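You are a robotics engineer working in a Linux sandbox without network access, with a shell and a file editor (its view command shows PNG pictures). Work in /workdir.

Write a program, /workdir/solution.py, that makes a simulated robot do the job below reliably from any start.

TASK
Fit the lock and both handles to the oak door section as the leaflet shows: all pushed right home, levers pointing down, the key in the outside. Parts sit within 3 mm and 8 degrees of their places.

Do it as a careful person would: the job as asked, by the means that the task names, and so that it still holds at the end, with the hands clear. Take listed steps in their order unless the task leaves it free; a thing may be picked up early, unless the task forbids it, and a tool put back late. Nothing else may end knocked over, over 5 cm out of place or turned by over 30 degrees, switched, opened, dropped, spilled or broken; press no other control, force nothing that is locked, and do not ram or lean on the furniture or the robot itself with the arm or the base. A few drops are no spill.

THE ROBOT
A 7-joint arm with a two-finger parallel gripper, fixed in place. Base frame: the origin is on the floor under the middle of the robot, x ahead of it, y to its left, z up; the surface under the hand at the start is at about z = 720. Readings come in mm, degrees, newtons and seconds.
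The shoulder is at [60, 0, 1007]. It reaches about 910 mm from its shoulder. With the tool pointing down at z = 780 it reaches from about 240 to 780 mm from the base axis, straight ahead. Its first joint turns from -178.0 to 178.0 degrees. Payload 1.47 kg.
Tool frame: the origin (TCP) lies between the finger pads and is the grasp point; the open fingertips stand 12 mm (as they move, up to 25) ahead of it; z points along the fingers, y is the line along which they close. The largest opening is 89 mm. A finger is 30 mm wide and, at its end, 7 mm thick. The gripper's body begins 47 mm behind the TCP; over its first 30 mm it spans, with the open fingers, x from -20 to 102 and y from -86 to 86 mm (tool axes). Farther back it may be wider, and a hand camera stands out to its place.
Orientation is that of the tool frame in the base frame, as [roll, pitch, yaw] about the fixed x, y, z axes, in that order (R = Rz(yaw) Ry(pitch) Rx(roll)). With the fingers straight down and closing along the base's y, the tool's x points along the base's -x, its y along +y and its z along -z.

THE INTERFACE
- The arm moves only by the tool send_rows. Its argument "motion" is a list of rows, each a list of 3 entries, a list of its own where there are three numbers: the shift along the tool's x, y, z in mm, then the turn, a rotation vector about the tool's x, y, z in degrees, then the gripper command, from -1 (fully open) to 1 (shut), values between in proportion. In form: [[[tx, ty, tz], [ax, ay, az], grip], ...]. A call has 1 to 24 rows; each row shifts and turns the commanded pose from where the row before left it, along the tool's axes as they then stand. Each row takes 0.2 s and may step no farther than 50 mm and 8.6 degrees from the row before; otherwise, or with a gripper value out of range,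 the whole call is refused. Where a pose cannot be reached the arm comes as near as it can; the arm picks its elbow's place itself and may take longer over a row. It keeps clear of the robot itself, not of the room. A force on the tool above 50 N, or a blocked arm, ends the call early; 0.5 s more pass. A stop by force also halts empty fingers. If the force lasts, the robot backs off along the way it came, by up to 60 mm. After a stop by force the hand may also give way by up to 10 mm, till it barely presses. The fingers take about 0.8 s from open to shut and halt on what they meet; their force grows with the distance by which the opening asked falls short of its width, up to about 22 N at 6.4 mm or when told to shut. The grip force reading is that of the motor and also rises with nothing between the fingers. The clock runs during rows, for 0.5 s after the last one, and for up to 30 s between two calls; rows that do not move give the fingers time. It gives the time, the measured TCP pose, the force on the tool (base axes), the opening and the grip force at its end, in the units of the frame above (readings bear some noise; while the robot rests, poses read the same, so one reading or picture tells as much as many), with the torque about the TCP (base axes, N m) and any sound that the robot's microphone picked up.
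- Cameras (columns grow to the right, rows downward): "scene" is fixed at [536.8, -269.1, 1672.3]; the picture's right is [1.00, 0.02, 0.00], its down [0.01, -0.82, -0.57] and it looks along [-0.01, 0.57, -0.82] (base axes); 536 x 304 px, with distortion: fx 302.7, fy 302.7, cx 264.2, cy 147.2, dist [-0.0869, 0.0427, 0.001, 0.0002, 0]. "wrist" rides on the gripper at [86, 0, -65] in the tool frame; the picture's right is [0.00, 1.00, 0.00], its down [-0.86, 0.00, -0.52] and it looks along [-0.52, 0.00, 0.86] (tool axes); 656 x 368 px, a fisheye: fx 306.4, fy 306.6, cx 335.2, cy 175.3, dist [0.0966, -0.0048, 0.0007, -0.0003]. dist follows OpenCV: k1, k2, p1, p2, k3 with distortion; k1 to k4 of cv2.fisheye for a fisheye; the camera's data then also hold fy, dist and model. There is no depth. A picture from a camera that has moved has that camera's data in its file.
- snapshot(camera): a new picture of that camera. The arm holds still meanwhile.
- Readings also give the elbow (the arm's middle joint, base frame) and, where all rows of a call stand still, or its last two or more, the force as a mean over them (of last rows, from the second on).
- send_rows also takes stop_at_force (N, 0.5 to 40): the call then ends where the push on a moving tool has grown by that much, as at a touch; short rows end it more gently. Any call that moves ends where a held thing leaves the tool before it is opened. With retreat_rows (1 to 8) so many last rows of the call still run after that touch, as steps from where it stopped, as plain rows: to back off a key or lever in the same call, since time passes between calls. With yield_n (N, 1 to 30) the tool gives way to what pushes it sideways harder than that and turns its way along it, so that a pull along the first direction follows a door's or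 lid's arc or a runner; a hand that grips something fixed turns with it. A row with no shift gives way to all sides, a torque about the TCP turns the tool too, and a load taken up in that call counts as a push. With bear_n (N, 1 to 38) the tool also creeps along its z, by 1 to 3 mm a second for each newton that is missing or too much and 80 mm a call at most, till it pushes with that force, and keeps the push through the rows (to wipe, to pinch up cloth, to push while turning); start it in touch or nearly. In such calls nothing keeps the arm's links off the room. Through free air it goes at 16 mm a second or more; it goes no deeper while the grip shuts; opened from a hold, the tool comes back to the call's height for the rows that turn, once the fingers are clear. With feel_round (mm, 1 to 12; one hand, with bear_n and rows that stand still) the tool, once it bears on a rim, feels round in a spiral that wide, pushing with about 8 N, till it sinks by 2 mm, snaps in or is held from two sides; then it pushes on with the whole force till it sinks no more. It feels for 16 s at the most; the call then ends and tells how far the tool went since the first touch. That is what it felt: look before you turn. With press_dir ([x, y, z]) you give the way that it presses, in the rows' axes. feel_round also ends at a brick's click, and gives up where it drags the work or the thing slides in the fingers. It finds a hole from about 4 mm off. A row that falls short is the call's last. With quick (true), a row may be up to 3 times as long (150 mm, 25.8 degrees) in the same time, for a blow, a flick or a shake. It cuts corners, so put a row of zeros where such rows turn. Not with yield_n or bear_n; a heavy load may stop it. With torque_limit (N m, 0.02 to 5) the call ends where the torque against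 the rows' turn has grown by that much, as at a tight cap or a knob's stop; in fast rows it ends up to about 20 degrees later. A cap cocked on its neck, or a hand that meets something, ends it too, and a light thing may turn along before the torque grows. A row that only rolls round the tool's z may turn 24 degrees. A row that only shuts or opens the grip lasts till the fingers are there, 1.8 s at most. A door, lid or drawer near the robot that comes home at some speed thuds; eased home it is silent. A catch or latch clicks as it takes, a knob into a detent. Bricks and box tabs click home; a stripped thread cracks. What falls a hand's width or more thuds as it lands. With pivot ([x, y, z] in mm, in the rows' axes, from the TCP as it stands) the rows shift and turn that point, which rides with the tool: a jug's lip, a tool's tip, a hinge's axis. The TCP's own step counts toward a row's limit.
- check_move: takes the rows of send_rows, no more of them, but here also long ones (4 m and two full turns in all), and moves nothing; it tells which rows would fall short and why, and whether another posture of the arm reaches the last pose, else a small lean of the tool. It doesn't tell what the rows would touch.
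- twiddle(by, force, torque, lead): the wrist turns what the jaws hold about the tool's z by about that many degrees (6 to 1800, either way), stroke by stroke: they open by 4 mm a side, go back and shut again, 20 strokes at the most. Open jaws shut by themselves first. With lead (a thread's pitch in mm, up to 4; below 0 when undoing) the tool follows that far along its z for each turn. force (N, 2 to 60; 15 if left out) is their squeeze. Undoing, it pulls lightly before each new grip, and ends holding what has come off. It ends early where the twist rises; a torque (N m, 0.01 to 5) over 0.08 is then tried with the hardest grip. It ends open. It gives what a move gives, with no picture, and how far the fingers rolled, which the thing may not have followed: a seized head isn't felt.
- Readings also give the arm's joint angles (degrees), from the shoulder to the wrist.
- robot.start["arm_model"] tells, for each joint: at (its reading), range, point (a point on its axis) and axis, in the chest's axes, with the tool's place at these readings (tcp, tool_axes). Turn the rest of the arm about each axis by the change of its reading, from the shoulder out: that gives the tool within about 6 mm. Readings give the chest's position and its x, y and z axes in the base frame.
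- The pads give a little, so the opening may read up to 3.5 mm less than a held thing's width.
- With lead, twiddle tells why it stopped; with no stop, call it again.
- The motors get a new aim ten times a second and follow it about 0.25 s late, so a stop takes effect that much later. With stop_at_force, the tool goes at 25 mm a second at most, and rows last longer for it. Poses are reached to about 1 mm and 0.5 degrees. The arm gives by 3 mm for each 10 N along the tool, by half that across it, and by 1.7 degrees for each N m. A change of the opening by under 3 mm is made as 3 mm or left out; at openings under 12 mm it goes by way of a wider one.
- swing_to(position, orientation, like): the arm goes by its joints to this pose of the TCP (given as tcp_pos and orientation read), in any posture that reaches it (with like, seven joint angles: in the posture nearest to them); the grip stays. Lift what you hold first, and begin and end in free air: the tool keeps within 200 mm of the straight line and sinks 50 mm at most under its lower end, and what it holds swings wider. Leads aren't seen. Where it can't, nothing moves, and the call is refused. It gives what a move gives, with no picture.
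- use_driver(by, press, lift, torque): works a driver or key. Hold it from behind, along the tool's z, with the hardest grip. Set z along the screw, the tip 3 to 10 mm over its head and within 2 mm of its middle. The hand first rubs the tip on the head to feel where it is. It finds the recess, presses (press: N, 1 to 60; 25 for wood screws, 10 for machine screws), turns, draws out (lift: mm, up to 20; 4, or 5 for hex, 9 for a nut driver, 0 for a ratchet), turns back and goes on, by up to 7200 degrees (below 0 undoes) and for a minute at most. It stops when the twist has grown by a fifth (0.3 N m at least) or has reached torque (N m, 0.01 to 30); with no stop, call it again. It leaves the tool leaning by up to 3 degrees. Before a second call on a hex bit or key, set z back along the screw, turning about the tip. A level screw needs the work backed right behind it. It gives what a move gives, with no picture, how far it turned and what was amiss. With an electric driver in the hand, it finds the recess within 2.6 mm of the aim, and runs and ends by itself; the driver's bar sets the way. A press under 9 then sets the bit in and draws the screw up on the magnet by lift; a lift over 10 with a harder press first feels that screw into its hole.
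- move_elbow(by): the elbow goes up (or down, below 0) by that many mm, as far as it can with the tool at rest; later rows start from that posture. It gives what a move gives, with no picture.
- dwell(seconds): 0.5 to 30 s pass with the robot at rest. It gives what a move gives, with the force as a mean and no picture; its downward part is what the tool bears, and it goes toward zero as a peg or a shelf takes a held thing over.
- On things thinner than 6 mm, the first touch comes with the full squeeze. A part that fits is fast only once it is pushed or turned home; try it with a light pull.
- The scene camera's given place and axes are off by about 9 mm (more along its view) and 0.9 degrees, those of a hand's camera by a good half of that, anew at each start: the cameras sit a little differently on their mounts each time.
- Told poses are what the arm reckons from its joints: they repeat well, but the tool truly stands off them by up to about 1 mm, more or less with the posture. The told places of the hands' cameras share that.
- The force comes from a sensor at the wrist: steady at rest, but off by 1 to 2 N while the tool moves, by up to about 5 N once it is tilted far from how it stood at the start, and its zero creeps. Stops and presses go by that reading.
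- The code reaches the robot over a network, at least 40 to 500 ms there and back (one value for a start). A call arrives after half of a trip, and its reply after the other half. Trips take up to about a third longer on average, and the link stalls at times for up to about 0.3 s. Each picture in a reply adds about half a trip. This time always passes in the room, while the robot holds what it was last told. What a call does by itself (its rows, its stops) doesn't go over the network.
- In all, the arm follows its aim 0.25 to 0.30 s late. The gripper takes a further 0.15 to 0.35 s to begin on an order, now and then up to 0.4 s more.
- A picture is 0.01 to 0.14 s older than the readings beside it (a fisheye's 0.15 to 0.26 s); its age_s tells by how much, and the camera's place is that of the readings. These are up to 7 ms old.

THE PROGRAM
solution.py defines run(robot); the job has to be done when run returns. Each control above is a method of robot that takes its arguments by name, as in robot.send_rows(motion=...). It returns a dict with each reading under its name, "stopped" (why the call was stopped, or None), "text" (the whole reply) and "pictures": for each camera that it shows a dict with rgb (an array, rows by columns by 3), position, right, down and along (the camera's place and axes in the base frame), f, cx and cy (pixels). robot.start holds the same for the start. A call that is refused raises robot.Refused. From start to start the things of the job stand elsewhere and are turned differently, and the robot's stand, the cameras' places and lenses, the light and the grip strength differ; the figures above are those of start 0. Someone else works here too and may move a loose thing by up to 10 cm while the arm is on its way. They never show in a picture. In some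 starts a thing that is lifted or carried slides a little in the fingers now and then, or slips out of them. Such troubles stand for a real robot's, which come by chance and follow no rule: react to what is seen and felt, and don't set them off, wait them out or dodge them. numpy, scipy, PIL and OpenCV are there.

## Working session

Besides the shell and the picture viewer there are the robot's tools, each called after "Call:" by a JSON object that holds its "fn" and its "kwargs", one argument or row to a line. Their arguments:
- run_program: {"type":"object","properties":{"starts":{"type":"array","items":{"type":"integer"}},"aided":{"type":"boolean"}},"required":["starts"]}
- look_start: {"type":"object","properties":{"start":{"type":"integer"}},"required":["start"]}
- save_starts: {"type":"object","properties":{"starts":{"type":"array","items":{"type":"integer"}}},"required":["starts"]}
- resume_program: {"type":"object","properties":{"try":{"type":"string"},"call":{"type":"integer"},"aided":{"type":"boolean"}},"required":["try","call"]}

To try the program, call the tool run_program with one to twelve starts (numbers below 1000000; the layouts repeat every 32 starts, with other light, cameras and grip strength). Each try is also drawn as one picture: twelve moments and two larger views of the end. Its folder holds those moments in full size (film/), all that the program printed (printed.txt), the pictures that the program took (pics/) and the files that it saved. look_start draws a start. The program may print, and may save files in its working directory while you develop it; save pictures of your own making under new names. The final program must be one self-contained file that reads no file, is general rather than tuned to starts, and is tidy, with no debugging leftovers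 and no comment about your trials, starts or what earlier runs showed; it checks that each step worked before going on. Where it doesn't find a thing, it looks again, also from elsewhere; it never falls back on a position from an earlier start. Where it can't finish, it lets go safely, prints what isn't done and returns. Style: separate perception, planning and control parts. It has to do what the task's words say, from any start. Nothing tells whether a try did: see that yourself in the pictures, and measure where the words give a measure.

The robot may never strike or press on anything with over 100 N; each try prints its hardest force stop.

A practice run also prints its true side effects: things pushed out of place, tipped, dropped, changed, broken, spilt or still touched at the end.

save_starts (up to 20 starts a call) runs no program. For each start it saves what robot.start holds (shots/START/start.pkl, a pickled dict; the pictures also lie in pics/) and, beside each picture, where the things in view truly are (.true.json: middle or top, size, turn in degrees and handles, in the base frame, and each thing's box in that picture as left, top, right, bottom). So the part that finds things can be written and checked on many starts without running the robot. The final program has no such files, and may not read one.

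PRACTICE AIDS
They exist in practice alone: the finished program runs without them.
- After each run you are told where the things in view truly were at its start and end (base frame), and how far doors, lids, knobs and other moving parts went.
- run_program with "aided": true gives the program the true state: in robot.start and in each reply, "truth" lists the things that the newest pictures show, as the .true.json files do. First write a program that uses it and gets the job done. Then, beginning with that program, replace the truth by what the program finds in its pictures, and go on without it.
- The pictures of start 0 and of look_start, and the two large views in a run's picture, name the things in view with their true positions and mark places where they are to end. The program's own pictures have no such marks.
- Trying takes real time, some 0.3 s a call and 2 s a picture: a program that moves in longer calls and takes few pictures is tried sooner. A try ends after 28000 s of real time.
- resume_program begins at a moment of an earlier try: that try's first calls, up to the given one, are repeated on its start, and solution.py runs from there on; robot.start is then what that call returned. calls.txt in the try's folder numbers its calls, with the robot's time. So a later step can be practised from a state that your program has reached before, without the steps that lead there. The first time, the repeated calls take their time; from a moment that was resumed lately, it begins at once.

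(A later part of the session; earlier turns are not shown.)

```bash
cd /workdir && ls runs/060_start211 && ls runs/060_start211/pics | wc -l && ls runs/060_start211/pics | tail -30 && head -5 runs/060_start211/calls.txt && cat pv.py && cat src/debug.py
```

```text
calls.txt
film
film.png
pics
printed.txt
solution.py
612
930_wrist.json
930_wrist.png
934_wrist.json
934_wrist.png
940_wrist.json
940_wrist.png
942_wrist.json
942_wrist.png
946_wrist.json
946_wrist.png
948_wrist.json
948_wrist.png
950_wrist.json
950_wrist.png
952_wrist.json
952_wrist.png
954_wrist.json
954_wrist.png
956_wrist.json
956_wrist.png
959_wrist.json
959_wrist.png
961_wrist.json
961_wrist.png
963_wrist.json
963_wrist.png
984_wrist.json
984_wrist.png
986_wrist.json
986_wrist.png
1 3.8 s swing_to
2 4.1 s snapshot
3 5.9 s swing_to
4 6.3 s snapshot
5 9.0 s swing_to
# pv.py RUNDIR call call ... [cols= scale=] -> ov.png (plain pictures of a run without dev.pkl)
import sys,glob,os,cv2,numpy as np
kw=dict(a.split('=') for a in sys.argv[2:] if '=' in a); d='runs/'+sys.argv[1]
have=sorted(int(os.path.basename(f).split('_')[0]) for f in glob.glob(d+'/pics/*_wrist.png'))
ims=[]
for c in [int(a) for a in sys.argv[2:] if '=' not in a]:
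    c=min(h for h in have if h>=c); im=cv2.imread(f'{d}/pics/{c:03d}_wrist.png'); s=float(kw.get('scale',1))
    im=cv2.resize(im,None,fx=s,fy=s,interpolation=cv2.INTER_AREA); cv2.putText(im,str(c),(5,18),0,0.6,(0,255,255),2); ims.append(im)
n=int(kw.get('cols',2)); ims+=[0*ims[0]]*(-len(ims)%n)
cv2.imwrite('ov.png',np.vstack([np.hstack(ims[i:i+n]) for i in range(0,len(ims),n)]))


# ---------------- development harness ----------------
import pickle, time, base64, traceback, zlib
np.set_printoptions(suppress=True, linewidth=200, precision=1)
class Cap(Exception): pass
_print=print
def print(*a,**k):
    import sys
    if sys.exc_info()[0] is not None and sys.exc_info()[0] not in (Setback,Cap) and 'file' not in k: L('ERROR',traceback.format_exc())
    if 'file' in k or not a[0].startswith('Trying'): _print(*a,**k)
class G: capped=0; trace=None; calls=0; truth=[]; shots=[]; job=None; t0=0; log=None; clock=0; text=''
def L(*a):
    print(f'[{G.calls}]',*a,file=G.log,flush=True)
class Counting:
    def __init__(s,r): s.r=r; s.start=r.start; s.Refused=r.Refused
    def __getattr__(s,n):
        f=getattr(s.r,n)
        def g(**k):
            if (G.clock>CAP or time.process_time()>1300) and not G.capped: G.capped=1; L('CAP'); raise Cap()
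            rep=f(**k); G.calls+=1; G.clock=rep.get('clock',G.clock)
            if n=='snapshot':
                G.truth=rep.get('truth') or []; G.view={a:b for a,b in rep['pictures']['wrist'].items() if a!='rgb'}
            else:
                G.text=rep['text']; G.trace is not None and G.trace.append(f"{rep['tcp_pos'][2]%10:.1f}/{rep['wrist_force'][2]:.1f}"); ex=[l for l in G.text.split('\n') if any(w in l for w in('sound','hear','click','thud'))]
                if (rep['stopped'] and 'as much as was asked' not in rep['stopped']) or ex: L('   stop:',str(rep['stopped']).replace('stopped in ','').replace('the force on the tool changed by as much as was asked','F').replace('; the commanded pose now lies on the row\'s line, as far along as the tool got','')[:110],'F',np.array(rep['wrist_force']),ex)
            return rep
        return g
ALLK=(DOOR,)+BOARDS+LEAFLETS+PARTS
NAMES={'lock':'sash lock','cylinder':'lock cylinder','spindle':'square spindle','keyhole plate':'keyhole plate','rose':'lever rose','lever':'steel lever','key':'door key'}
def terr(item):
    e=[item.centre-x['centre'] for x in G.truth if x['name']==NAMES.get(item.kind.name,item.kind.name)]
    return min(e,key=np.linalg.norm) if e else None
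def tdepth(i):
    e=terr(Item(i.kind,G.job.scene.home_of(i))); return '' if e is None else f'{-e@G.job.scene.home_of(i)[:3,:3]@i.kind.entry:.1f}'
def state(job):
    sc=job.scene
    return dict(items=[(ALLK.index(i.kind),i.T,i.support,i.home) for i in sc.items],mount=job.arm.mount.T,opening=job.arm.opening,calls=G.calls,tool=job.arm.tool,lost=[(ALLK.index(i.kind),i.T,i.support,i.home) for i in sc.lost])
def wrapm(cls,name,before=None,after=None):
    f=getattr(cls,name)
    def g(*a,**k):
        t=time.process_time(); b=before(*a,**k) if before else None
        r=f(*a,**k)
        if after: after(r,b,time.process_time()-t,*a,**k)
        return r
    setattr(cls,name,g)
def dl(T): return apply(inv(G.job.scene.foot),T[:3,3]).round()
def desc(m):
    if m is None: return 'NONE'
    f=lambda s:f"{steepness(s.tool):.0f}/{wrap(heading(s.tool[:,0])-heading(s.tool[:3,3]-(60,0,0))):.0f} {s.cost:.1f}" if s else '-'
    if m.site is None: return f'CLEAR c{m.cost:.1f} take {f(m.take)}'
    return f"{'HOME%d'%m.site.home if m.site.home is not None else 'st'+str(dl(m.site.T))} c{m.cost:.1f} take {f(m.take)} leave {f(m.leave)} sh{m.leave.short:.0f}"
def _pic(r,b,t,arm):
    if len(G.shots)%10==9: save()
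    G.shots.append(dict(G.view,call=G.calls,q=arm.q,T=arm.tool,width=arm.width,truth=G.truth,state=state(G.job),held=G.job.load and G.job.load.part in G.job.scene.items and (G.job.scene.items.index(G.job.load.part),G.job.load.held)))
wrapm(Arm,'picture',None,_pic)
def _adv(job,part,*a):
    G.states[G.calls]=dict(state(job),bench=job.scene.bench); save()
    L(f'== {part.kind.name} at {dl(shift(part.centre))} clock {G.clock:.0f} cpu {time.process_time():.0f} wall {time.time()-G.t0:.0f}')
wrapm(Job,'advance',_adv)
wrapm(Job,'survey',None,lambda r,b,t,job:L('survey',f'door {job.scene.door.T[:3,3]} {job.scene.door.support:.2f}',' '.join(f'{i.kind.name[:4]} {i.support:.2f}' for i in job.scene.items[1:]),f'{t:.0f}s'))
wrapm(Scene,'review',lambda sc,*a:{i:i.T for i in sc.items},lambda r,b,t,sc,P,*a:L(' review',len(P),' '.join(f"{i.kind.name[:6]} {i.support:.2f} d{np.linalg.norm(apply(T,i.shape.centre)-i.centre):.1f}/{gap_between(T,i.T)[1]:.0f}"+(' GONE' if i not in sc.items else '') for i,T in b.items() if T is not i.T),f'{t:.0f}s'))
def allerr(i,P):
    e=[np.linalg.norm(i.centre-x['centre']) for s in G.shots[-len(P):] for x in s['truth'] if x['name']==NAMES.get(i.kind.name,i.kind.name)]
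    return min(e,default=-1)
wrapm(Scene,'find_missing',lambda sc,*a,**k:list(sc.items),lambda r,b,t,sc,P,*a,**k:L(' found',' '.join(f'{i.kind.name[:6]} {i.support:.2f} {dl(shift(i.centre))} up{i.T[2,:3].round(2)} e{allerr(i,P):.0f}' if i.kind in PARTS and k else i.kind.name[:4] for i in sc.items if i not in b),f'{t:.0f}s'))
wrapm(Scene,'seek',None,lambda r,b,t,sc,kind,spots,P,o,tumbled=False:tumbled and L('  tumbled',kind.name,len(spots),r and f'{r.support:.2f} e{allerr(r,P):.0f}',f'{t:.0f}s'))
wrapm(Scene,'find_hanging',None,lambda r,b,t,sc,p,P:(p.home is not None or p.kind is LOCK) and L('  hanging',p.kind.name,f'{p.support:.2f}',not sc.lacks(p.kind)))
wrapm(Planner,'clearing',None,lambda r,b,t,*a:L(' clearing',desc(r),f'{t:.0f}s'))
wrapm(Planner,'parking',None,lambda r,b,t,*a:L(' parking',desc(r),f'{t:.0f}s'))
wrapm(Job,'nudge',lambda job,p:L(' nudge',p.kind.name,dl(shift(p.centre))),lambda r,b,t,job,p:L(' nudged',dl(shift(p.centre)),f'{t:.0f}s'))
def _search(job,*a):
    G.states[G.calls]=dict(state(job),bench=job.scene.bench); save(); L('== search',[i.kind.name for i in job.scene.lost],[k.name for k in job.scene.missing()])
wrapm(Job,'search',_search)
wrapm(Planner,'next_move',None,lambda r,b,t,pl,part,grip=None,stops=2,at=None:at is None and L(' plan',desc(r),f'{t:.0f}s'))
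wrapm(Planner,'carry_on',None,lambda r,b,t,*a:L(' carry',desc(r)))
wrapm(Planner,'route',None,lambda r,b,t,*a:(r is None or t>2) and L(' route',r and len(r),f'{t:.0f}s','q',G.job.arm.q))
wrapm(Scene,'confirm',lambda sc,p,pic:p.T,lambda r,b,t,sc,p,pic:L(f' confirm {r}',untwist(inv(b)@p.T),'err',terr(p)))
def _see(r,b,t,ld,v):
    it=Item(ld.part.kind,G.job.arm.tool@ld.held); e=terr(it)
    L(f' held {ld.supports[-1]:.2f} w{G.job.arm.width:.1f}',untwist(inv(b)@ld.held),'err',None if e is None else e@G.job.scene.door.T[:3,:3],'SLID' if len(ld.views)==1 and len(ld.supports)>1 else '','DOUBT' if ld.in_doubt else '')
wrapm(Load,'see',lambda ld,v:ld.held,_see)
def _td(r,b,t,arm,reach,force):
    L(f'  touch {force}',None if r is None else f'{b[2,3]-r[2,3]:.2f}',' '.join(G.trace) if G.verbose>1 else ''); G.trace=None
def _td0(arm,*a): G.trace=[]; return arm.tool
wrapm(Arm,'touch_down',_td0,_td)
wrapm(Job,'aim',None,lambda r,b,t,job,site:L('  aim',(r-site.T)[:3,3]@job.scene.door.T[:3,:3],untwist(inv(site.T)@r)[3:]))
wrapm(Scene,'register',lambda sc,pic,base:pic.tool,lambda r,b,t,sc,pic,base:base is not None and G.verbose and L('  reg',(r-b)[:3,3]@sc.door.T[:3,:3]))
wrapm(Scene,'target',None,lambda r,b,t,sc,p,site,pic:p.kind.anchor and site.home is not None and L('  anchor',(r-site.T)[:3,3]@sc.door.T[:3,:3]))
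wrapm(Job,'lead',None,lambda r,b,t,job,T,site,short,*a:(abs(r-short)>0.8 or a[0]==1.2 or short==site.depth+4) and L(f'  lead {short:.1f} -> {r:.1f} F',job.arm.force@job.scene.door.T[:3,:3],'off',(T-site.T)[:3,3]@job.scene.door.T[:3,:3]))
wrapm(Job,'push',lambda job,p,w,f:L(' push',p.kind.name,f))
wrapm(Arm,'slide',None,lambda r,b,t,arm,goal,step,force=None:not r and not G.job.load and L(f'  slide stop {gap_between(arm.tool,goal)[0]:.1f} short F',arm.force@G.job.scene.door.T[:3,:3]))
wrapm(Arm,'press',lambda arm,*a:(arm.tool,arm.force),lambda r,b,t,arm,goal,force:L(f'  press {force} moved',(arm.tool-b[0])[:3,3]@G.job.scene.door.T[:3,:3],'left',(goal-arm.tool)[:3,3]@G.job.scene.door.T[:3,:3]))
wrapm(Job,'pick',None,lambda r,b,t,job,*a:L(' picked F',job.arm.force))
def _insp(r,b,t,sc,P):
    L(' inspect',len(P),' '.join(f"{i.kind.name[:6]}{i.home} {i.support:.2f} {untwist(inv(sc.home_of(i))@i.T)[:3]@i.kind.entry:.1f}({tdepth(i)})" for i,T in b.items() if T is not i.T),'PROUD',[p.kind.name for p in r],'LOST',[i.kind.name for i in b if i not in sc.items],f'{t:.0f}s')
wrapm(Scene,'inspect',lambda sc,*a:{i:i.T for i in sc.fitted()},_insp)
def _init(s,*a):
    Exception.__init__(s,*a); L('SETBACK',*a)
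Setback.__init__=_init
def save(): pickle.dump(dict(shots=G.shots,states=G.states,start=G.start),open('dev.pkl','wb'))
def run(robot):
    G.t0=time.time(); G.log=open('log.txt','w'); G.states={}; G.verbose=1; G.shots=[]; G.calls=0
    robot=Counting(robot)
    if RESUME:
        R=pickle.loads(zlib.decompress(base64.b64decode(RESUME))); robot.start=dict(robot.start,**R['start']); G.calls=R['calls']
    G.start={k:robot.start[k] for k in('arm_model','chest position')}; G.start['pictures']={'wrist':{k:v for k,v in robot.start['pictures']['wrist'].items() if k!='rgb'}}
    if RESUME and 'tcp_pos' not in robot.start: robot.start.update(robot.r.send_rows(motion=[[[0,0,0],[0,0,0],1-2*R['opening']/FULL_OPENING]]),pictures=G.start['pictures']); G.calls+=1
    job=G.job=Job(robot)
    if RESUME:
        sc=job.scene; job.arm.mount.T=R['mount']; job.arm.opening=R['opening']; sc.bench=R['bench']
        for k,T,s,h in R['items']: i=Item(ALLK[k],T); i.support=s; i.home=h; sc.items.append(i)
        for k,T,s,h in R.get('lost',[]): i=Item(ALLK[k],T); i.home=h; sc.lost.append(i)
        sc.door=sc.items[0]; sc.put_up_walls(); job.survey=lambda:None
    if STOP is not None:
        global STEPS
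        STEPS=STEPS[:STOP]
    try: job.run()
    except Exception: L(traceback.format_exc()); print(traceback.format_exc()[-200:])
    finally: L(f'END clock {G.clock:.0f} cpu {time.process_time():.0f} wall {time.time()-G.t0:.0f}'); save()
```

View /workdir/runs/060_start211/film.png

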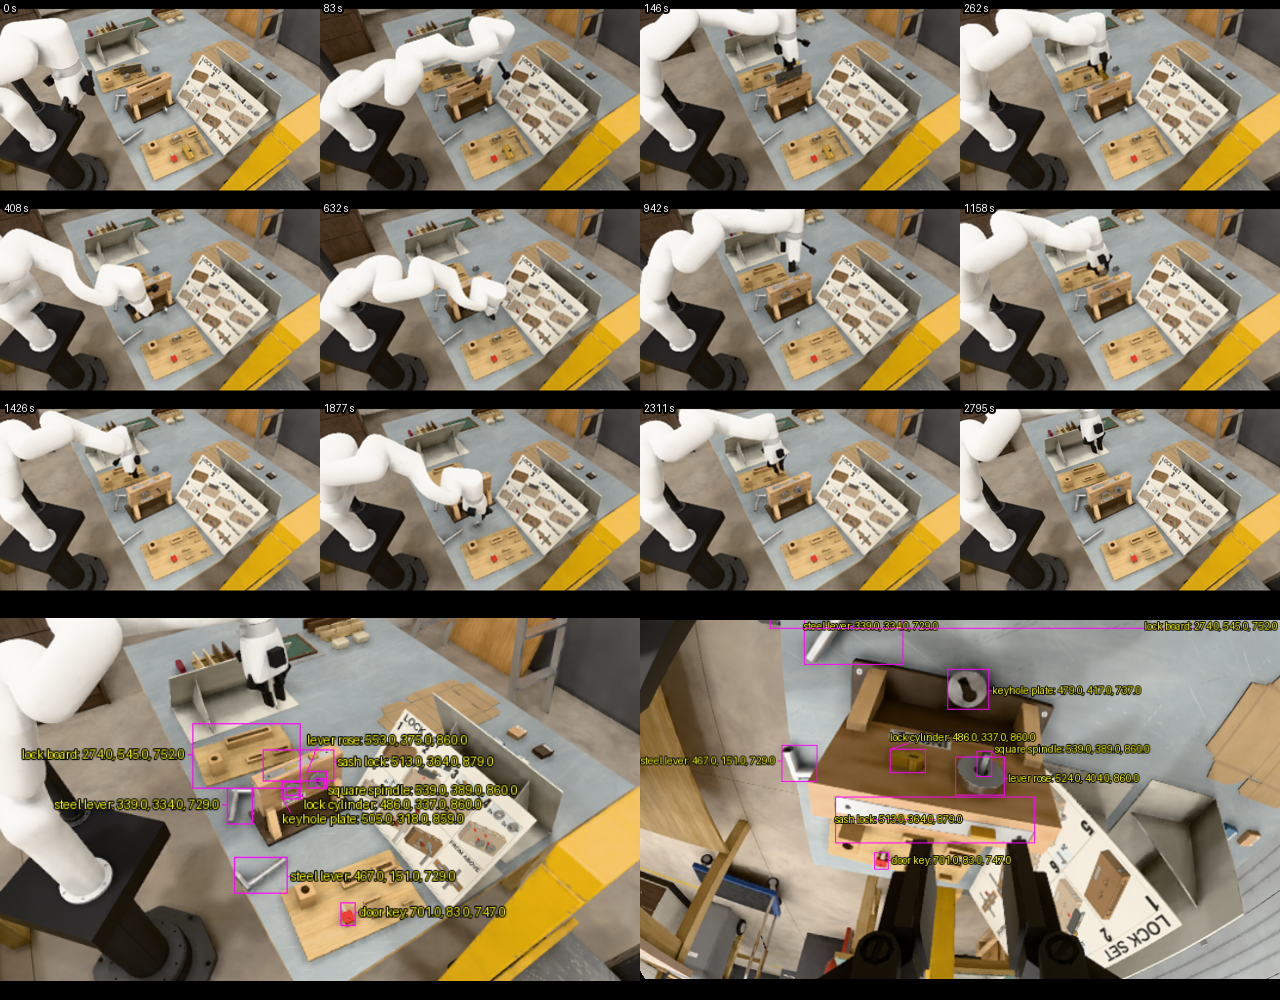

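View /workdir/runs/060_start217/film.png

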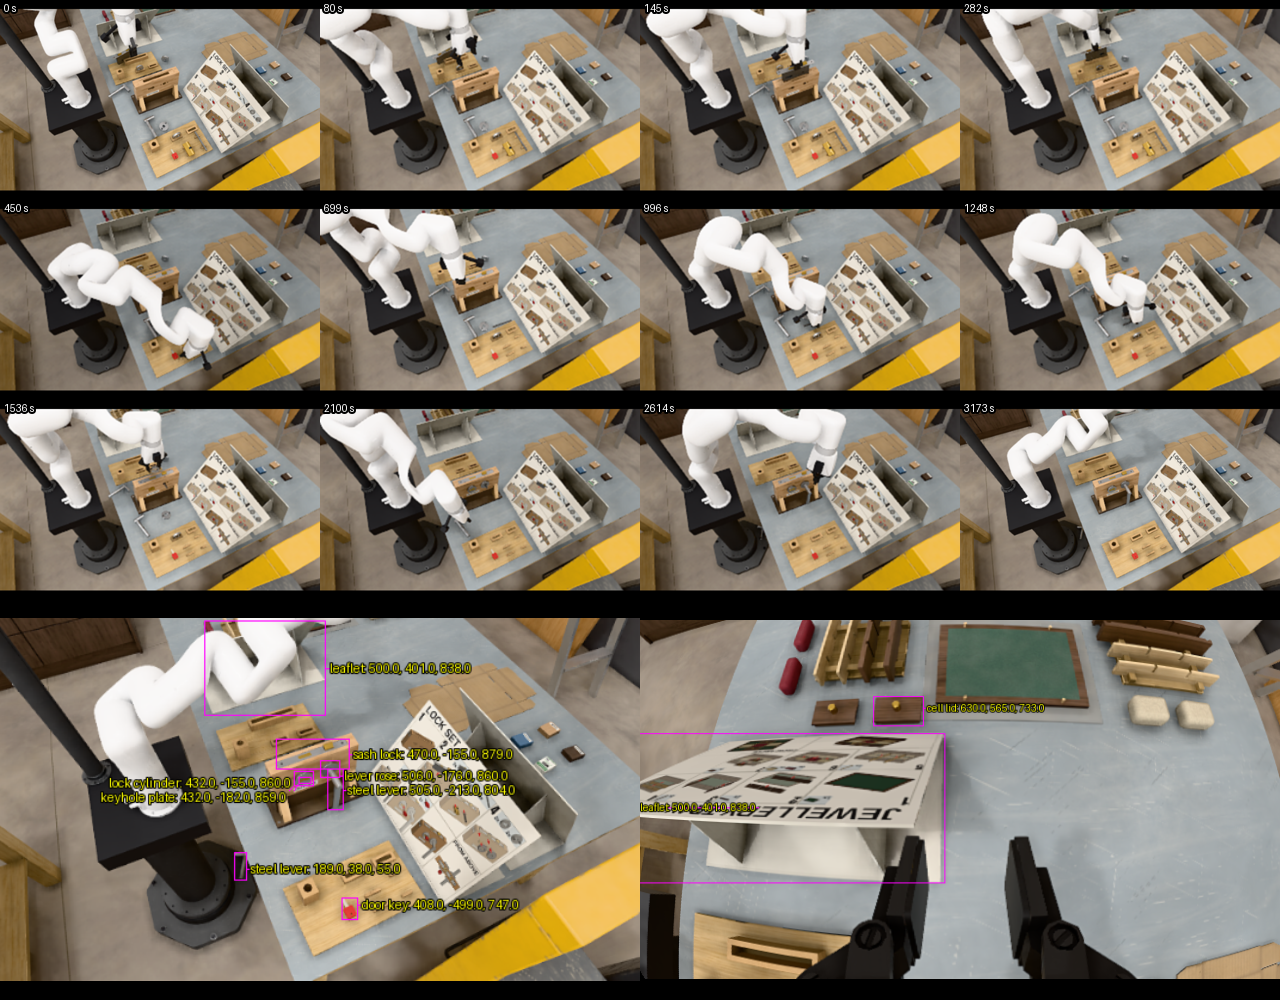

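```bash
cd /workdir && ls runs/060_start211/pics/*_wrist.png | sed 's/.*\///;s/_.*//' | sort -n | tr '\n' ' '; echo; python3 pv.py 060_start211 1050 1056 1062 1068 1075 1081 1084 1087 1089 cols=3 scale=0.8 2>&1 | tail -1; cat runs/060_start211/pics/984_wrist.json; sed -n 265,332p src/plan.py
```

```text
000 002 005 007 011 013 016 018 021 023 026 028 031 034 038 042 046 049 052 055 059 064 067 069 073 075 080 083 098 109 112 114 117 119 124 126 128 132 134 138 151 153 156 170 172 189 196 200 204 206 209 214 216 219 222 224 225 239 242 245 248 254 256 258 263 265 267 270 272 275 288 290 306 317 320 324 326 329 334 336 339 342 344 346 348 356 359 361 365 367 369 372 374 377 390 392 408 417 420 423 427 432 440 443 446 449 453 455 457 461 463 465 468 470 479 482 485 487 490 493 496 500 503 506 509 516 525 529 532 535 538 541 544 558 560 562 567 569 571 574 576 579 603 605 618 628 631 634 636 638 642 644 646 649 659 661 665 667 670 673 675 678 681 684 688 691 694 705 707 710 712 715 718 720 723 726 729 732 735 739 750 753 756 759 762 765 767 770 773 776 778 780 782 784 788 792 794 796 798 800 802 804 808 813 815 819 821 823 827 829 831 834 836 840 842 851 853 855 860 864 866 868 870 872 874 876 878 881 884 887 890 893 895 897 899 901 904 906 908 910 913 916 919 923 928 930 934 940 942 946 948 950 952 954 956 959 961 963 984 986 1000 1010 1013 1018 1023 1025 1027 1031 1036 1038 1042 1046 1048 1051 1055 1057 1061 1065 1068 1072 1076 1078 1082 1086 1088 1091 1095 1097 1101 1105 1108 1111 1115 1117 1121 1125 1127 1131 1135 1137 1141 1146 1149 1153 1157 
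{"position": [687.3, 240.2, 884.4], "right": [-0.7057, -0.7085, 0.0002], "down": [-0.335, 0.334, 0.881], "along": [-0.6243, 0.6216, -0.4731], "f": 306.4, "cx": 335.2, "cy": 175.3, "fy": 306.6, "dist": [0.0966, -0.0048, 0.0007, -0.0003], "model": "fisheye", "age_s": 0.165}                cost += (openings[0] - opening) / 30
                if best is None or cost + (4 - gap) / 2.5 < best.cost - 0.04:
                    for T in poses[1:]:
                        gap = room(T, opening, gap)
                    cost += (4 - gap) / 2.5
                    if gap > LEAST_GAP and (best is None or cost < best.cost) and self.arm_is_free(poses[::4], obstacles):
                        best = Stance(tool, away, opening, cost)
        return best

    def lifts(self, part, obstacles):
        """The shifts by which the part comes free: straight up, and aslant; or back the way it came, if it hangs on the door."""
        def room(way):
            return min(Thing(part.shape, raised(part.T, way)).clearance(other, 0) for other in obstacles)

        if (site := self.entered(part)) and site.sideways:
            back = (site.T - part.T)[:3, 3] - (site.depth + 24) * site.way
            return [back] if room(back) >= 0 else []
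        least, up = room(0 * Z) - 1.5, self.scene.lift_needed(part) * Z
        ways = [up] + [up + lean * level(angle + turn_by) for lean in (15, 60) for turn_by in (0, 45) for angle in range(0, 360, 90)]
        free = (way for way in ways if all(room(share * way) >= least for share in (0.1, 0.25, 0.5, 1)))
        return list(itertools.islice(free, 5)) or [up]

    def taking(self, part, grip, lifts, obstacles):
        tool = part.T @ grip.tool
        stance = self.stance(tool, part, grip.width, grip.width + np.array([16, 9, 5]), obstacles)
        for lift in lifts if stance else ():
            way_up = [raised(tool, share * lift) for share in (0.3, 0.6, 1)]
            if all(self.gap(T, grip.width, obstacles, 1) >= 1 for T in way_up) and self.arm_is_free(way_up[-1:], obstacles):
                stance.lift = lift
                return stance
        return None

    def leaving(self, kind, grip, site, obstacles):
        least_short, most_short = (FITTINGS[kind].least_short, FITTINGS[kind].most_short) if site.home is not None else (0, 0)
        for short in np.arange(least_short, most_short + 0.1, 1.0):
            T = raised(site.T, -short * site.way)
            if short == most_short or self.gap(T @ grip.tool, grip.width, obstacles, 1.5) >= 1.5:
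                break
        stance = self.stance(T @ grip.tool, Thing(kind.shape, T), grip.width, (grip.width + 9,), obstacles)
        way_in = [raised(site.T @ grip.tool, -length * site.way) for length in np.linspace(short + 4, site.depth + 20, 4)]
        if stance is None or any(self.gap(T, grip.width, obstacles, 1) < 1 for T in way_in) or not self.arm_is_free(way_in[-1:], obstacles):
            return None
        if site.sideways and any(self.gap(T @ grip.tool, grip.width, [self.scene.door], 1.5) < 1.5 for T, _ in self.soundings(kind, site)):
            return None
        stance.short, stance.cost = short, stance.cost + short / max(most_short, 1)
        return stance

    def strain(self, tools, widths):
        """The cost of these tool poses, by their steepness and a low wrist; endless where the hand would dip into the bench."""
        up, corners = tools[:, 2, :3], np.concatenate([solid.corners for solid in hand_shape(0).solids[6:]])
        tips = up[:, 2] * fingertip(widths) - np.abs(up[:, 0]) * PAD_HALF - np.abs(up[:, 1]) * (widths / 2 + 7.5)
        clear = tools[:, 2, 3] + np.minimum(tips, (up @ corners.T).min(1)) > self.scene.height + LEAST_GAP
        wrist = tools[:, 2, 3] - WRIST_LENGTH * up[:, 2] - self.scene.height
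        return np.where(clear & (steepness(tools) < 100), (steepness(tools) / 45) ** 2 + (130 - wrist).clip(0) / 20, np.inf)

    def grips(self, part):
        """The part's grips, but for those much like the ones that have just failed."""
        return [grip for grip in FITTINGS[part.kind].grips
                if all(np.trace(grip.tool.T[:3, :3] @ failed.tool[:3, :3]) < 2.85 for failed in part.failed[-2:])]

    def grip_costs(self, part, grips):
        tools, widths = np.array([grip.tool for grip in grips]), np.array([grip.width for grip in grips])
        return np.array([grip.cost for grip in grips]) + (0 if part is None else self.strain(part.T @ tools, widths))

    def pairs(self, part, sites, grips, take):
        """Yield (least cost, site, grip) for all that the arm reaches, the cheapest first; the part is None if it is held."""
        costs = self.grip_costs(part, grips)
        grips, costs = list(itertools.compress(grips, np.isfinite(costs))), costs[np.isfinite(costs)]
```

```bash
cd /workdir && cat src/scene.py
```

```text
# =============================================================================
# Perception: what stands where
# =============================================================================

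BENCH_HEIGHT = 720.0                # roughly; the door's foot tells it better
SURE = 0.38                         # the least support with which a thing counts as seen
PLAIN = 0.5                         # with more, there is no need to look for a better pose
WEAK = 0.3                          # will do for a part for which there is nothing better
GONE = 0.28                         # with less, a thing is no longer there
FAINT = 0.25                        # likewise, of the support by its edges just where they should be
STAYS = 0.29                        # the least mean of both kinds of support for a part that is still in the door
HOME_TOLERANCE = 1.5
MOST_SLACK = 2.1
SPINDLE_PLAY = 2.3                  # degrees, in the lock's hub
GAUGE_LENGTHS = 0, -3, 3, -7, 7, -12, 12, -20, 20, -29, 29, -38, 38
SEATED = (2, 2, 0.4, 3, 3, 4)        # how far a part in a holder may be from where the holder has it
BENCH_CELL = 10.0
BENCH_RADIUS = 600.0                # the parts lie this near the door
SLIPS = [(0, 0, 0), (0, 4, 0), (0, 9, 0), (4, 0, 0), (-4, 0, 0), (0, 0, 9), (0, 0, -9)]     # along, across, round
LONGEST_SLIDE = 9.0, 14.0           # in the fingers, that pictures still follow
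REACH = 930.0                       # nothing farther from the base axis can be picked up


def best_of(items):
    return max(items, key=lambda item: item.support, default=None)


def over_slab(base, points):
    """Whether the points lie well within the outline of the slab on which a board or the door stands."""
    return np.all(np.abs(apply(inv(base.T), points)[..., :2]) < base.shape.solids[0].corners.max(0)[:2] - 6, -1)


class Scene:
    """The door, the bench top, the things that have been found, and those that were where they no longer are."""

    def __init__(self):
        self.door, self.items, self.bench, self.walls = None, [], np.zeros((0, 3)), []
        self.rim, self.lost, self.refuted, self.fully_on, self.dead_ends = None, [], [], [], []

    def without(self, *items):
        return [item for item in self.items if item not in items]

    def of(self, *kinds):
        return [item for item in self.items if item.kind in kinds]

    @property
    def foot(self):
        """The door's frame, lowered to the bench."""
        return self.door.T @ shift(0, 0, -DOOR_HEIGHT)

    @property
    def height(self):
        return BENCH_HEIGHT if self.door is None else self.foot[2, 3]

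    def fitted(self):
        return [item for item in self.items if item.home is not None]

    def inland(self, points):
        """How far the points lie within the bench's rim."""
        return -(points[..., :2] @ self.rim[:, :2].T + self.rim[:, 2]).max(-1)

    def over_bench(self, item):
        return item.kind not in PARTS or self.inland(item.centre) > -item.shape.radius / 2

    def in_holder(self, part):
        return any(part.clearance(board, 0) < -2.5 for board in self.of(*BOARDS))

    def at_door(self, item):
        return item.clearance(self.door, 30) < 30

    def neighbours(self, part, gap):
        """The loose parts, out of their holders, that lie this near to the part; the nearest first."""
        loose = [other for other in self.without(part) if other.kind in PARTS and other.home is None and not self.in_holder(other)]
        return sorted((other for other in loose if part.clearance(other, gap) < gap), key=lambda other: part.clearance(other, gap))

    def lift_needed(self, part):
        """How far the part has to rise to be well clear of what it sits in."""
        least = 45 + max(0, self.height - apply(part.T, part.shape.outline)[:, 2].min())
        return next((rise for rise in (least, 75, 100) if all(Thing(part.shape, shift(0, 0, rise - 12) @ part.T).clearance(base, 0) > -2.5
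                                                              for base in self.of(DOOR, *BOARDS))), least)

    def free_spots(self, part, count):
        """Points of the bench, apart from each other and from dead ends, with the most room round them for the part."""
        points = self.bench[np.abs(np.linalg.norm(self.bench[:, :2], axis=1) - 550) < 190][::5]
        radius = np.linalg.norm(points[:, :2], axis=1)
        room = np.min([cdist(points[:, :2], apply(item.T, item.shape.outline[::3])[:, :2]).min(1) for item in self.without(part)], 0)
        bare = (cdist(points, self.bench) < part.shape.radius + 25).sum(1) * BENCH_CELL ** 2 / (np.pi * (part.shape.radius + 25) ** 2)
        worth = np.minimum(room, part.shape.radius + 70) + 200 * bare + 0.6 * np.minimum(self.inland(points), 140) - 0.25 * np.abs(radius - 520)
        worth -= 60 * (cdist(points, np.reshape(self.dead_ends, (-1, 3))) < 70).sum(1)
        spots = []
        for _ in range(count):
            spots.append(np.r_[points[np.argmax(worth), :2], self.height])
            worth[np.linalg.norm(points - spots[-1], axis=1) < 90] = -np.inf
        return spots

    def weigh(self, item, pictures, others, give=None):
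        """Fit the item to the pictures that show it best, and note their support; give starts with the item's y, levelled."""
        large = item.shape.radius > 150
        views = best_pictures(item.centre[None], pictures, others, 8 if large else 5)[0]
        if views:
            fit([item], views, others, give or ((20, 20, 6, 1, 1, 10) if large else (10, 10, 4, 8, 8, 12)),
                (12, 6, 3) if large else (8, 4, 2.5), frame(item.centre, item.T[:3, 1] + 1e-6 * X, Z))
        item.support = support(item, views, others) * min(1, 0.6 + 0.2 * len(views)) if views else 0.0
        return item

    def polish(self, item, pictures, others, give=None):
        """Weigh the item, and its look-alike poses too; it takes the best of them."""
        self.weigh(item, pictures, others, give)
        apart = [other for other in others if item.clearance(other, 0) > -4]
        for _ in range(3):
            least = 0 if self.sunk(item) else item.support + 0.01
            rivals = [self.weigh(Item(item.kind, item.T @ doubt), pictures, others, give) for doubt in item.kind.doubts]
            rival = best_of(rival for rival in rivals if rival.support > least and self.has_room(rival, apart))
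            if rival is None:
                break
            item.T, item.support = rival.T, rival.support
        return item

    def worth(self, item):
        """The item's support, less for each failed move, and for each time that a close look has shown no such thing there."""
        refutals = sum(other.kind is item.kind and np.linalg.norm(other.centre - item.centre) < 8 for other in self.refuted)
        return item.support - 0.12 * refutals - 0.05 * item.setbacks

    def seek(self, kind, spots, pictures, others, tumbled=False):
        """The best borne out thing of this kind near the spots that is clear of the others, or None."""
        for picture in pictures:
            picture.explain(others, self.of(DOOR, *BOARDS) if tumbled else ())
        poses = search(kind.shape, kind.tumbles if tumbled else kind.rests, spots, pictures, others, 40 * tumbled)
        guesses, found = filter(self.over_bench, (Item(kind, T) for T in poses)), []
        for _ in range(4 if kind in PARTS else 1):
            batch = [self.weigh(item, pictures, others) for item in itertools.islice(guesses, 24)]
            found = sorted(found + [item for item in batch if self.has_room(item, others)], key=self.worth, reverse=True)
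            if found and self.worth(found[0]) > SURE + 0.05:
                break
        found = [self.polish(item, pictures, others) for item in found[:4] if self.worth(item) > self.worth(found[0]) - 0.1]
        return max((item for item in found if self.has_room(item, others)), key=self.worth, default=None)

    def seek_part(self, kind, pictures, centre, radius, others, tumbled):
        """The best borne out part of this kind round the centre: at rest on the level, or else, if asked, in any attitude."""
        found = self.seek(kind, self.resting_spots(centre, radius), pictures, others)
        if tumbled and (found is None or self.worth(found) < PLAIN):
            rival = self.seek(kind, self.odd_spots(centre, radius, others), pictures, others, True)
            if rival is not None and self.worth(rival) > max(SURE, 0 if found is None else self.worth(found) + 0.05):
                return rival
        return found

    def settle(self, part):
        """Put a loose part that is seen to all but touch the bench, or the slab of a board or of the door, right onto it."""
        lowest = apply(part.T, part.shape.outline)[:, 2].min()
        slabs = [apply(base.T, base.shape.solids[0].corners)[:, 2].max() for base in self.of(DOOR, *BOARDS) if over_slab(base, part.centre)]
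        for top in (self.height, *slabs) if part.home is None and not self.in_holder(part) else ():
            if -5 < lowest - top < 2:
                part.T = shift(0, 0, top - lowest) @ part.T
                break

    def sunk(self, item):
        """Whether it is a part that would reach into the bench, or into the slab of a board or of the door."""
        if item.kind not in PARTS:
            return False
        points = apply(item.T, item.shape.outline)
        points = points[(np.linalg.norm(points - item.centre, axis=1) < 45) & (self.inland(points) > 0)]
        over = [over_slab(base, points) for base in self.of(DOOR, *BOARDS)]
        return np.any(points[:, 2] < self.height + BOARD_THICKNESS * np.any(over, 0) - 5)

    def has_room(self, item, others):
        cores = apply(item.T, item.shape.spheres[:, :3])
        return not self.sunk(item) and all(item.clearance(other, 0) > -6 and (other.kind is not item.kind or other.distance(cores, 0) > -2)
                                           for other in others)

    def find_door(self, spots, pictures):
        door = self.seek(DOOR, spots, pictures, [])
        if door is not None and door.support > 0.25:
            self.door, self.items = door, [door]
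        return self.door is not None

    def calibrate(self, pictures):
        """Fix the door's pose and the camera's place on the hand together."""
        for _ in range(2):
            self.polish(self.door, pictures, [])
            fit([self.door], pictures, [], (10, 10, 10, 1, 1, 5), (10, 6, 4, 2.5, 2), mount_give=(6, 6, 6, 1, 1, 1))
        self.door.support = support(self.door, pictures)

    def map_bench(self, pictures):
        """Find the points round the door where the pictures show bare bench top."""
        steps = np.arange(-700, 701, BENCH_CELL)
        local = np.array([(a, b, 0) for a, b in itertools.product(steps, steps)])
        points = apply(self.foot, local)
        tones = np.array([np.where(picture.visible(points, self.items)[:, None],
                                   picture.sample(picture.project(points)[None])[0], np.nan) for picture in pictures])
        hues = np.dstack([np.log(tones[..., :1] + 15) / 15, tones[..., 1:] / (tones[..., :1] + 15)])
        usual = np.nanmedian(hues[:, self.door.shape.solids[0].distance(local - DOOR_HEIGHT * Z) < 60], (0, 1))
        votes = (np.abs(hues - usual).max(2) < 0.06).sum(0)
        bare = (votes > 0.6 * np.isfinite(tones[..., 0]).sum(0)).reshape(len(steps), -1).astype(np.uint8)
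        bare = cv2.morphologyEx(bare, cv2.MORPH_OPEN, np.ones((3, 3)))
        patches = cv2.connectedComponents(cv2.dilate(bare, np.ones((5, 5))))[1] * bare
        self.bench = np.unique(np.r_[self.bench, points[patches.ravel() == np.bincount(patches[patches > 0]).argmax()]], axis=0)
        self.put_up_walls()

    def put_up_walls(self):
        """Note the bench's rim, and bar the room beside it, which hasn't been looked at."""
        self.rim, local = ConvexHull(self.bench[:, :2]).equations, apply(inv(self.foot), self.bench)
        self.walls = [Thing(Shape().box(local[:, 0].min() + 100, 600, y, y + side * 60, 0, 600, edges=False), self.foot)
                      for side, y in ((-1, local[:, 1].min() - 80), (1, local[:, 1].max() + 80))]

    def resting_spots(self, centre, radius):
        """Spots round the centre, on the bench and on the boards, near which a part could lie."""
        spots = spots_round(np.r_[centre[:2], self.foot[2, 3]], radius)
        spots = spots[np.linalg.norm(spots[:, :2], axis=1) < REACH]
        on_bench = np.array([np.any(np.abs(self.bench - spot).max(1) < CELL) for spot in spots])
        on_board = np.array([any(board.distance(spot[None], CELL) < CELL / 2 for board in self.of(DOOR, *BOARDS)) for spot in spots])
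        return np.r_[spots[on_bench], spots[on_board] + BOARD_THICKNESS * Z]

    def odd_spots(self, centre, radius, others):
        """Spots round the centre near which a part could lean on one of the others, or lie on top of it."""
        beside = [spot for spot in self.resting_spots(centre, radius) if any(other.distance(spot[None] + 5 * Z, 70) < 70 for other in others)]
        tops = np.concatenate([apply(thing.T, thing.shape.ledges) for thing in self.of(DOOR, *BOARDS)])
        near = np.linalg.norm((tops - centre)[:, :2], axis=1) < radius
        return np.r_[np.reshape(beside, (-1, 3)), tops[near & (tops[:, 2] > self.height + 14)]]

    def to_beat(self, kind):
        """The worth of the least borne out among as many things of this kind as there should be; zero if there are too few."""
        worths = sorted((max(self.worth(item), 0.1) if item.home is None else 1.0 for item in self.of(kind)), reverse=True)
        return [*worths, 0, 0][max(1, len(kind.homes)) - 1]

    def lacks(self, kind):
        return self.to_beat(kind) == 0

    def unfitted(self, kind):
        """How many homes of this kind are still empty."""
        return len(kind.homes) - sum(item.kind is kind for item in self.fitted())

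    def missing(self):
        return [kind for kind in BOARDS + LEAFLETS + PARTS if self.to_beat(kind) < GONE]

    def keep(self, item, least=SURE):
        if item is not None and self.worth(item) > least:
            self.items.append(item)
        return item in self.items

    def forget(self, item):
        self.items.remove(item)
        self.lost.append(item)

    def find_missing(self, pictures, centre, radius, tumbled=False):
        """Search these pictures for boards, leaflets, parts in their holders, loose parts, and better rivals to doubtful ones."""
        spots = spots_round(np.r_[centre[:2], self.height], radius + 100)
        for kinds, least in ((BOARDS, SURE), (LEAFLETS, PLAIN)):
            while self.keep(best_of(filter(None, (self.seek(kind, spots, pictures, self.items) for kind in filter(self.lacks, kinds)))), least):
                pass
        if not len(self.bench):
            self.map_bench(pictures)
        for board, kind in ((board, kind) for board in self.of(*BOARDS) for kind in board.kind.holders if self.to_beat(kind) < PLAIN):
            self.find_in_holder(board, kind, pictures, self.to_beat(kind))
        for kind in PARTS:
            while self.lacks(kind) and self.keep(self.seek_part(kind, pictures, centre, radius, self.items, tumbled), WEAK):
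                pass
        for kind in PARTS:
            while 0 < (bar := self.to_beat(kind)) < PLAIN and self.keep(
                    self.seek_part(kind, pictures, centre, radius, self.items, tumbled and bar < GONE), max(SURE, bar + 0.02)):
                pass

    def find_in_holder(self, board, kind, pictures, least):
        """Whether the pictures show a part in the board's holder for this kind that wasn't known to be there."""
        held = [self.weigh(Item(kind, board.T @ T), pictures, self.items, SEATED) for T in board.kind.holders[kind]]
        best = self.polish(best_of(held), pictures, self.items, SEATED)
        return self.has_room(best, self.without(board)) and self.keep(best, max(SURE, least))

    def find_hanging(self, part, pictures):
        """See whether a part that was lost on its way into the door has stayed in it; the lock may have stuck aslant."""
        found = []
        if part.home is not None and self.lacks(part.kind):
            self.gauge(part, pictures)
            part.support = support(part, pictures, self.items)
            found.append(part)
        for tilt, rise in itertools.product((-36, -24, -12, 12, 24, 36), (0, 15, 30)) if part.kind is LOCK and self.lacks(LOCK) else ():
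            stuck = Item(LOCK, self.door.T @ shift(0, 0, rise + 1.4 * abs(tilt) - 37) @ turn(Y, tilt) @ shift(0, 0, 37))
            fit([stuck], pictures, self.items, (8, 1, 8, 1, 6, 1), (16, 8, 4, 2.5), stuck.T)
            stuck.support = support(stuck, pictures, self.items) - 0.05
            found.append(stuck)
        self.keep(best_of(found))

    def reconsider(self, part, pictures):
        """Give a part that is in doubt a pose that the pictures bear out clearly better; whether it is of its kind at all."""
        others = self.without(part)
        if part.setbacks or part.support < SURE + 0.05:
            rival = self.seek_part(part.kind, pictures, part.centre, CELL, others, True)
            if rival is not None and rival.support > part.support + 0.06:
                part.T, part.support = rival.T, rival.support
        if part.kind in LOOK_ALIKES:
            kind, step = LOOK_ALIKES[part.kind]
            pegged = self.pegs_up(part, pictures)
            rival = pegged or self.polish(Item(kind, part.T @ step), pictures, others)
            if rival.kind is part.kind:
                part.T = rival.T
            elif (pegged or rival.support > part.support + 0.06) and self.unfitted(kind):
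                self.items = [*others, rival]
        self.settle(part)
        return part in self.items

    def pegs_up(self, disc, pictures):
        """The rose that a lying disc has to be if the pictures show pegs on its upper face; else None."""
        others, middle = self.without(disc), disc.T @ shift(0, -4.9 * (disc.kind is ROSE), 0)
        faces = [middle @ turn(Z, 180 * (middle[2, 1] < 0)) @ shift(0, 4.9, 0) @ turn(Y, roll) for roll in range(0, 180, 6)]
        supports = [edge_support(Thing(PEGS, T), pictures, others) for T in faces] if abs(middle[2, 1]) > 0.6 else [0]
        if max(supports) < FAINT:
            return None
        return self.weigh(Item(ROSE, faces[np.argmax(supports)]), pictures, others, (0.5, 0.5, 0.5, 1, 1, 4))

    def shows(self, item, pictures, share):
        """In how many of the pictures this share of the item is in view."""
        points, count = apply(item.T, item.shape.points), 0
        for picture in pictures:
            front = points[~item.hides(picture.eye, points)]
            near = np.linalg.norm(item.centre - picture.eye) < 550
            count += near and picture.visible(front, self.without(item)).mean() > share
        return count

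    def refit(self, item, pictures):
        """Fit a loose thing anew; a part is taken to rest level unless the pictures clearly say otherwise."""
        kind, others = item.kind, self.without(item)
        if kind not in PARTS:
            return self.polish(item, pictures, others, (4, 4, 1.5, 0.3, 0.3, 2))
        free = self.polish(Item(kind, item.T), pictures, others, (4, 4, 3, 6, 6, 6))
        flat = best_of(self.polish(Item(kind, T), pictures, others, (4, 4, 1, 6 if kind.wheel and abs(T[2, 1]) < 0.1 else 0.1, 0.1, 6))
                       for T in kind.levelled(item.T) + kind.levelled(free.T))
        best = flat if flat is not None and flat.support > free.support - 0.05 else free
        item.T, item.support = best.T, best.support
        self.settle(item)
        return item

    def review(self, pictures, centre, radius):
        """Fit the loose things near the centre to new pictures, and forget those that are gone."""
        for item in self.of(*BOARDS, *LEAFLETS) + self.of(*PARTS):
            near = item.home is None and item.distance(centre[None], radius) < radius
            views = best_pictures(item.centre[None], pictures, self.without(item), 8)[0] if near else []
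            before = Item(item.kind, item.T)
            if self.shows(item, views, 0.6 if item.kind in PARTS else 0.4) >= 2 and self.refit(item, views).support < GONE:
                self.forget(item)
                self.refuted.append(before)

    def confirm(self, part, picture):
        """Fit a part that is about to be taken to a close picture; whether it is still there."""
        seen = Item(part.kind, part.T)
        fit([seen], [picture], self.without(part), (0.7, 0.7, 0.3, 0.2, 0.2, 0.4), (8, 4, 2.5))
        there = edge_support(seen, [picture], self.without(part)) > FAINT
        part.T = seen.T if there else part.T
        return there

    def register(self, picture, base):
        """Correct the picture's tool pose by the door or a board in it, and return that pose."""
        if base is not None:
            items = [base, *self.fitted()] if base is self.door else [base]
            body = [Thing(item.shape, item.T) for item in items]
            give = (0.8, 0.8, 0.8, 0.12, 0.12, 0.12) if base is self.door else (1.5, 1.5, 0.8, 0.15, 0.15, 0.4)
            fit(body, [picture], self.without(*items), give, (6, 3, 2), shift(picture.tool[:3, 3]))
            picture.move_to(base.T @ inv(body[0].T) @ picture.tool)
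        return picture.tool

    def homes(self, kind):
        """The kind's homes in the door's frame. A spindle that bears just one lever tips within its play."""
        levers, hub = [item.home for item in self.fitted() if item.kind is LEVER], SPINDLE.homes[0]
        tilt = SPINDLE_PLAY * (levers.count(0) - levers.count(1)) * (kind in (SPINDLE, LEVER))
        return [hub @ turn(X, tilt) @ inv(hub) @ home for home in kind.homes]

    def home_of(self, part):
        return self.door.T @ self.homes(part.kind)[part.home]

    def target(self, part, site, picture):
        """The part's pose at the site, moved sideways along with what it goes on or into, as the picture shows that."""
        for anchor in self.of(part.kind.anchor) if site.home is not None else ():
            end = anchor.shape.outline[:, 1].max() * -np.sign(site.way @ anchor.T[:3, 1]) * Y
            seen, sideways = Thing(anchor.shape, anchor.T), self.door.T[:3, 0]
            give = (0.2, 0.5, 0.1, 1.0, 0.1, 1.0) if anchor.kind is SPINDLE else (0.3, 0.5, 0.1, 0.1, 0.1, 0.1)
            fit([seen], [picture], self.without(anchor), give, (4, 2), anchor.T)
            offset = apply(seen.T, end) - apply(self.home_of(anchor), end)
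            return shift((offset @ sideways) * sideways + (part.kind is KEY) * (offset @ site.way) * site.way) @ site.T
        return site.T

    def place(self, part, site, short):
        """Note that the part stands so far short of the site. Once all of a kind are fitted, any more were seen amiss."""
        if part.kind is LEVER:
            self.fully_on = [item for item in self.fitted() if item.kind is LEVER and self.shortfall(item) < MOST_SLACK]
        part.home = site.home
        part.T = shift(-short * site.way) @ (site.T if site.home is None else self.home_of(part))
        if not self.unfitted(part.kind):
            self.items = [item for item in self.items if item.kind is not part.kind or item.home is not None]

    def sides_of(self, way):
        """The door's sides, -1 outside and 1 inside, that show a part which went in this way."""
        return (1,) if way @ self.door.T[:3, 1] < -0.5 else (-1,)

    def way_home(self, part):
        """The direction from a part in the door towards its home."""
        axis = self.home_of(part)[:3, :3] @ part.kind.entry
        return -axis if part.kind.through and (self.home_of(part) - part.T)[:3, 3] @ axis < 0 else axis

    def shortfall(self, part):
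        return (self.home_of(part) - part.T)[:3, 3] @ self.way_home(part)

    def slack(self, part):
        """How far from home the part is best left: two levers that move as one with the spindle share a small gap."""
        shares = [self.shortfall(lever) / 2 for lever in self.fitted() if lever.kind is part.kind is LEVER]
        return sum(shares) if len(shares) == 2 and 0.6 < sum(shares) < MOST_SLACK else 0.0

    def gauge(self, part, pictures):
        """See how far a part in the door stands from its home."""
        home, others, entry = self.home_of(part), self.without(part), part.kind.entry
        lengths = [length for length in GAUGE_LENGTHS if length < 10 or part.kind.through]
        rivals = [Item(part.kind, part.T)] + [Item(part.kind, home @ shift(length * entry)) for length in lengths]
        swing = (2, 1.5, 1) if part.kind is LEVER else (0.3, 0.3, 0.3)
        for rival in rivals:
            fit([rival], pictures, others, np.r_[0.3 + 2.5 * np.abs(entry), swing], (6, 3, 2), rival.T)
            rival.support = edge_support(rival, pictures, others) + 0.02 * (rival is rivals[0])
        best = best_of(rivals)
        part.support = best.support
        if best.support > FAINT:
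            part.T = home @ shift((apply(inv(home), best.T[:3, 3]) @ entry) * entry)

    def inspect(self, pictures):
        """Gauge the parts in the door that the pictures show, and forget those that have come off; those that aren't home."""
        for picture in pictures:
            self.register(picture, self.door)
        gauged = []
        for part in self.fitted():
            if self.shows(part, pictures, 0.04 if part.kind.through else 0.15):
                self.gauge(part, pictures)
                in_view = part.kind in (LEVER, *REMOVABLE) and self.shows(part, pictures, 0.3)
                if in_view and (part.support + support(part, pictures, self.items)) / 2 < STAYS:
                    self.forget(part)
                elif part.support > FAINT:
                    gauged.append(part)
        return [part for part in gauged if self.shortfall(part) > max(HOME_TOLERANCE, self.slack(part) + 0.6)]


class Load:
    """A part between the pads. Its pose in the tool frame follows from where it lay and from the pictures since.

    A touch is the tool's pose when a point of the part met the door's top. After a long slide its pose is in doubt.
    """

    def __init__(self, part, grip, tool):
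        self.part, self.contact, self.exact = part, grip.contact, grip.exact
        self.held = self.guess = grip.contact.seated(inv(tool) @ part.T)
        self.views, self.touches, self.supports, self.in_doubt = [], [], [], False

    def fitted(self, T, slip, views, give, reaches):
        line = T[:3, :3] @ self.contact.line
        about = frame(apply(T, self.contact.point), line, np.cross(line, Y))
        item = Item(self.part.kind, about @ twist((slip[0], 0, slip[1], 0, slip[2], 0)) @ inv(about) @ T)
        fit([item], views, [], give, reaches, about)
        item.support = edge_support(item, views[-1:])
        return item

    def see(self, view):
        """Take in a new picture, given in the tool frame."""
        earlier, roll = self.views[-3:], 0.1 if self.contact.flat or self.part.kind is ROSE else 1.0
        seen = self.fitted(self.guess, SLIPS[0], [*earlier, view], (0.5, 0.2, 0.3, roll, 0.3, 0.2), (5, 3, 2))
        self.views = [*earlier, view]
        if earlier:
            slid = best_of(self.fitted(seen.T, slip, [view], (3, 0.2, 3, 4 * roll, 6, 0.2), (12, 6, 3, 2)) for slip in SLIPS)
            gain, loss = slid.support - seen.support, edge_support(seen, earlier) - edge_support(slid, earlier)
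            if gain >= 0.04 and gain + loss >= 0.16:
                slide = gap_between(*(item.T @ shift(self.contact.point) for item in (seen, slid)))
                self.in_doubt |= bool(np.any(np.greater(slide, LONGEST_SLIDE)))
                seen, self.guess, self.views, self.touches = slid, slid.T, [view], []
        self.held = seen.T
        self.supports.append(seen.support)
        self.in_doubt |= seen.support < 0.48 * np.mean(self.supports[:2])
```

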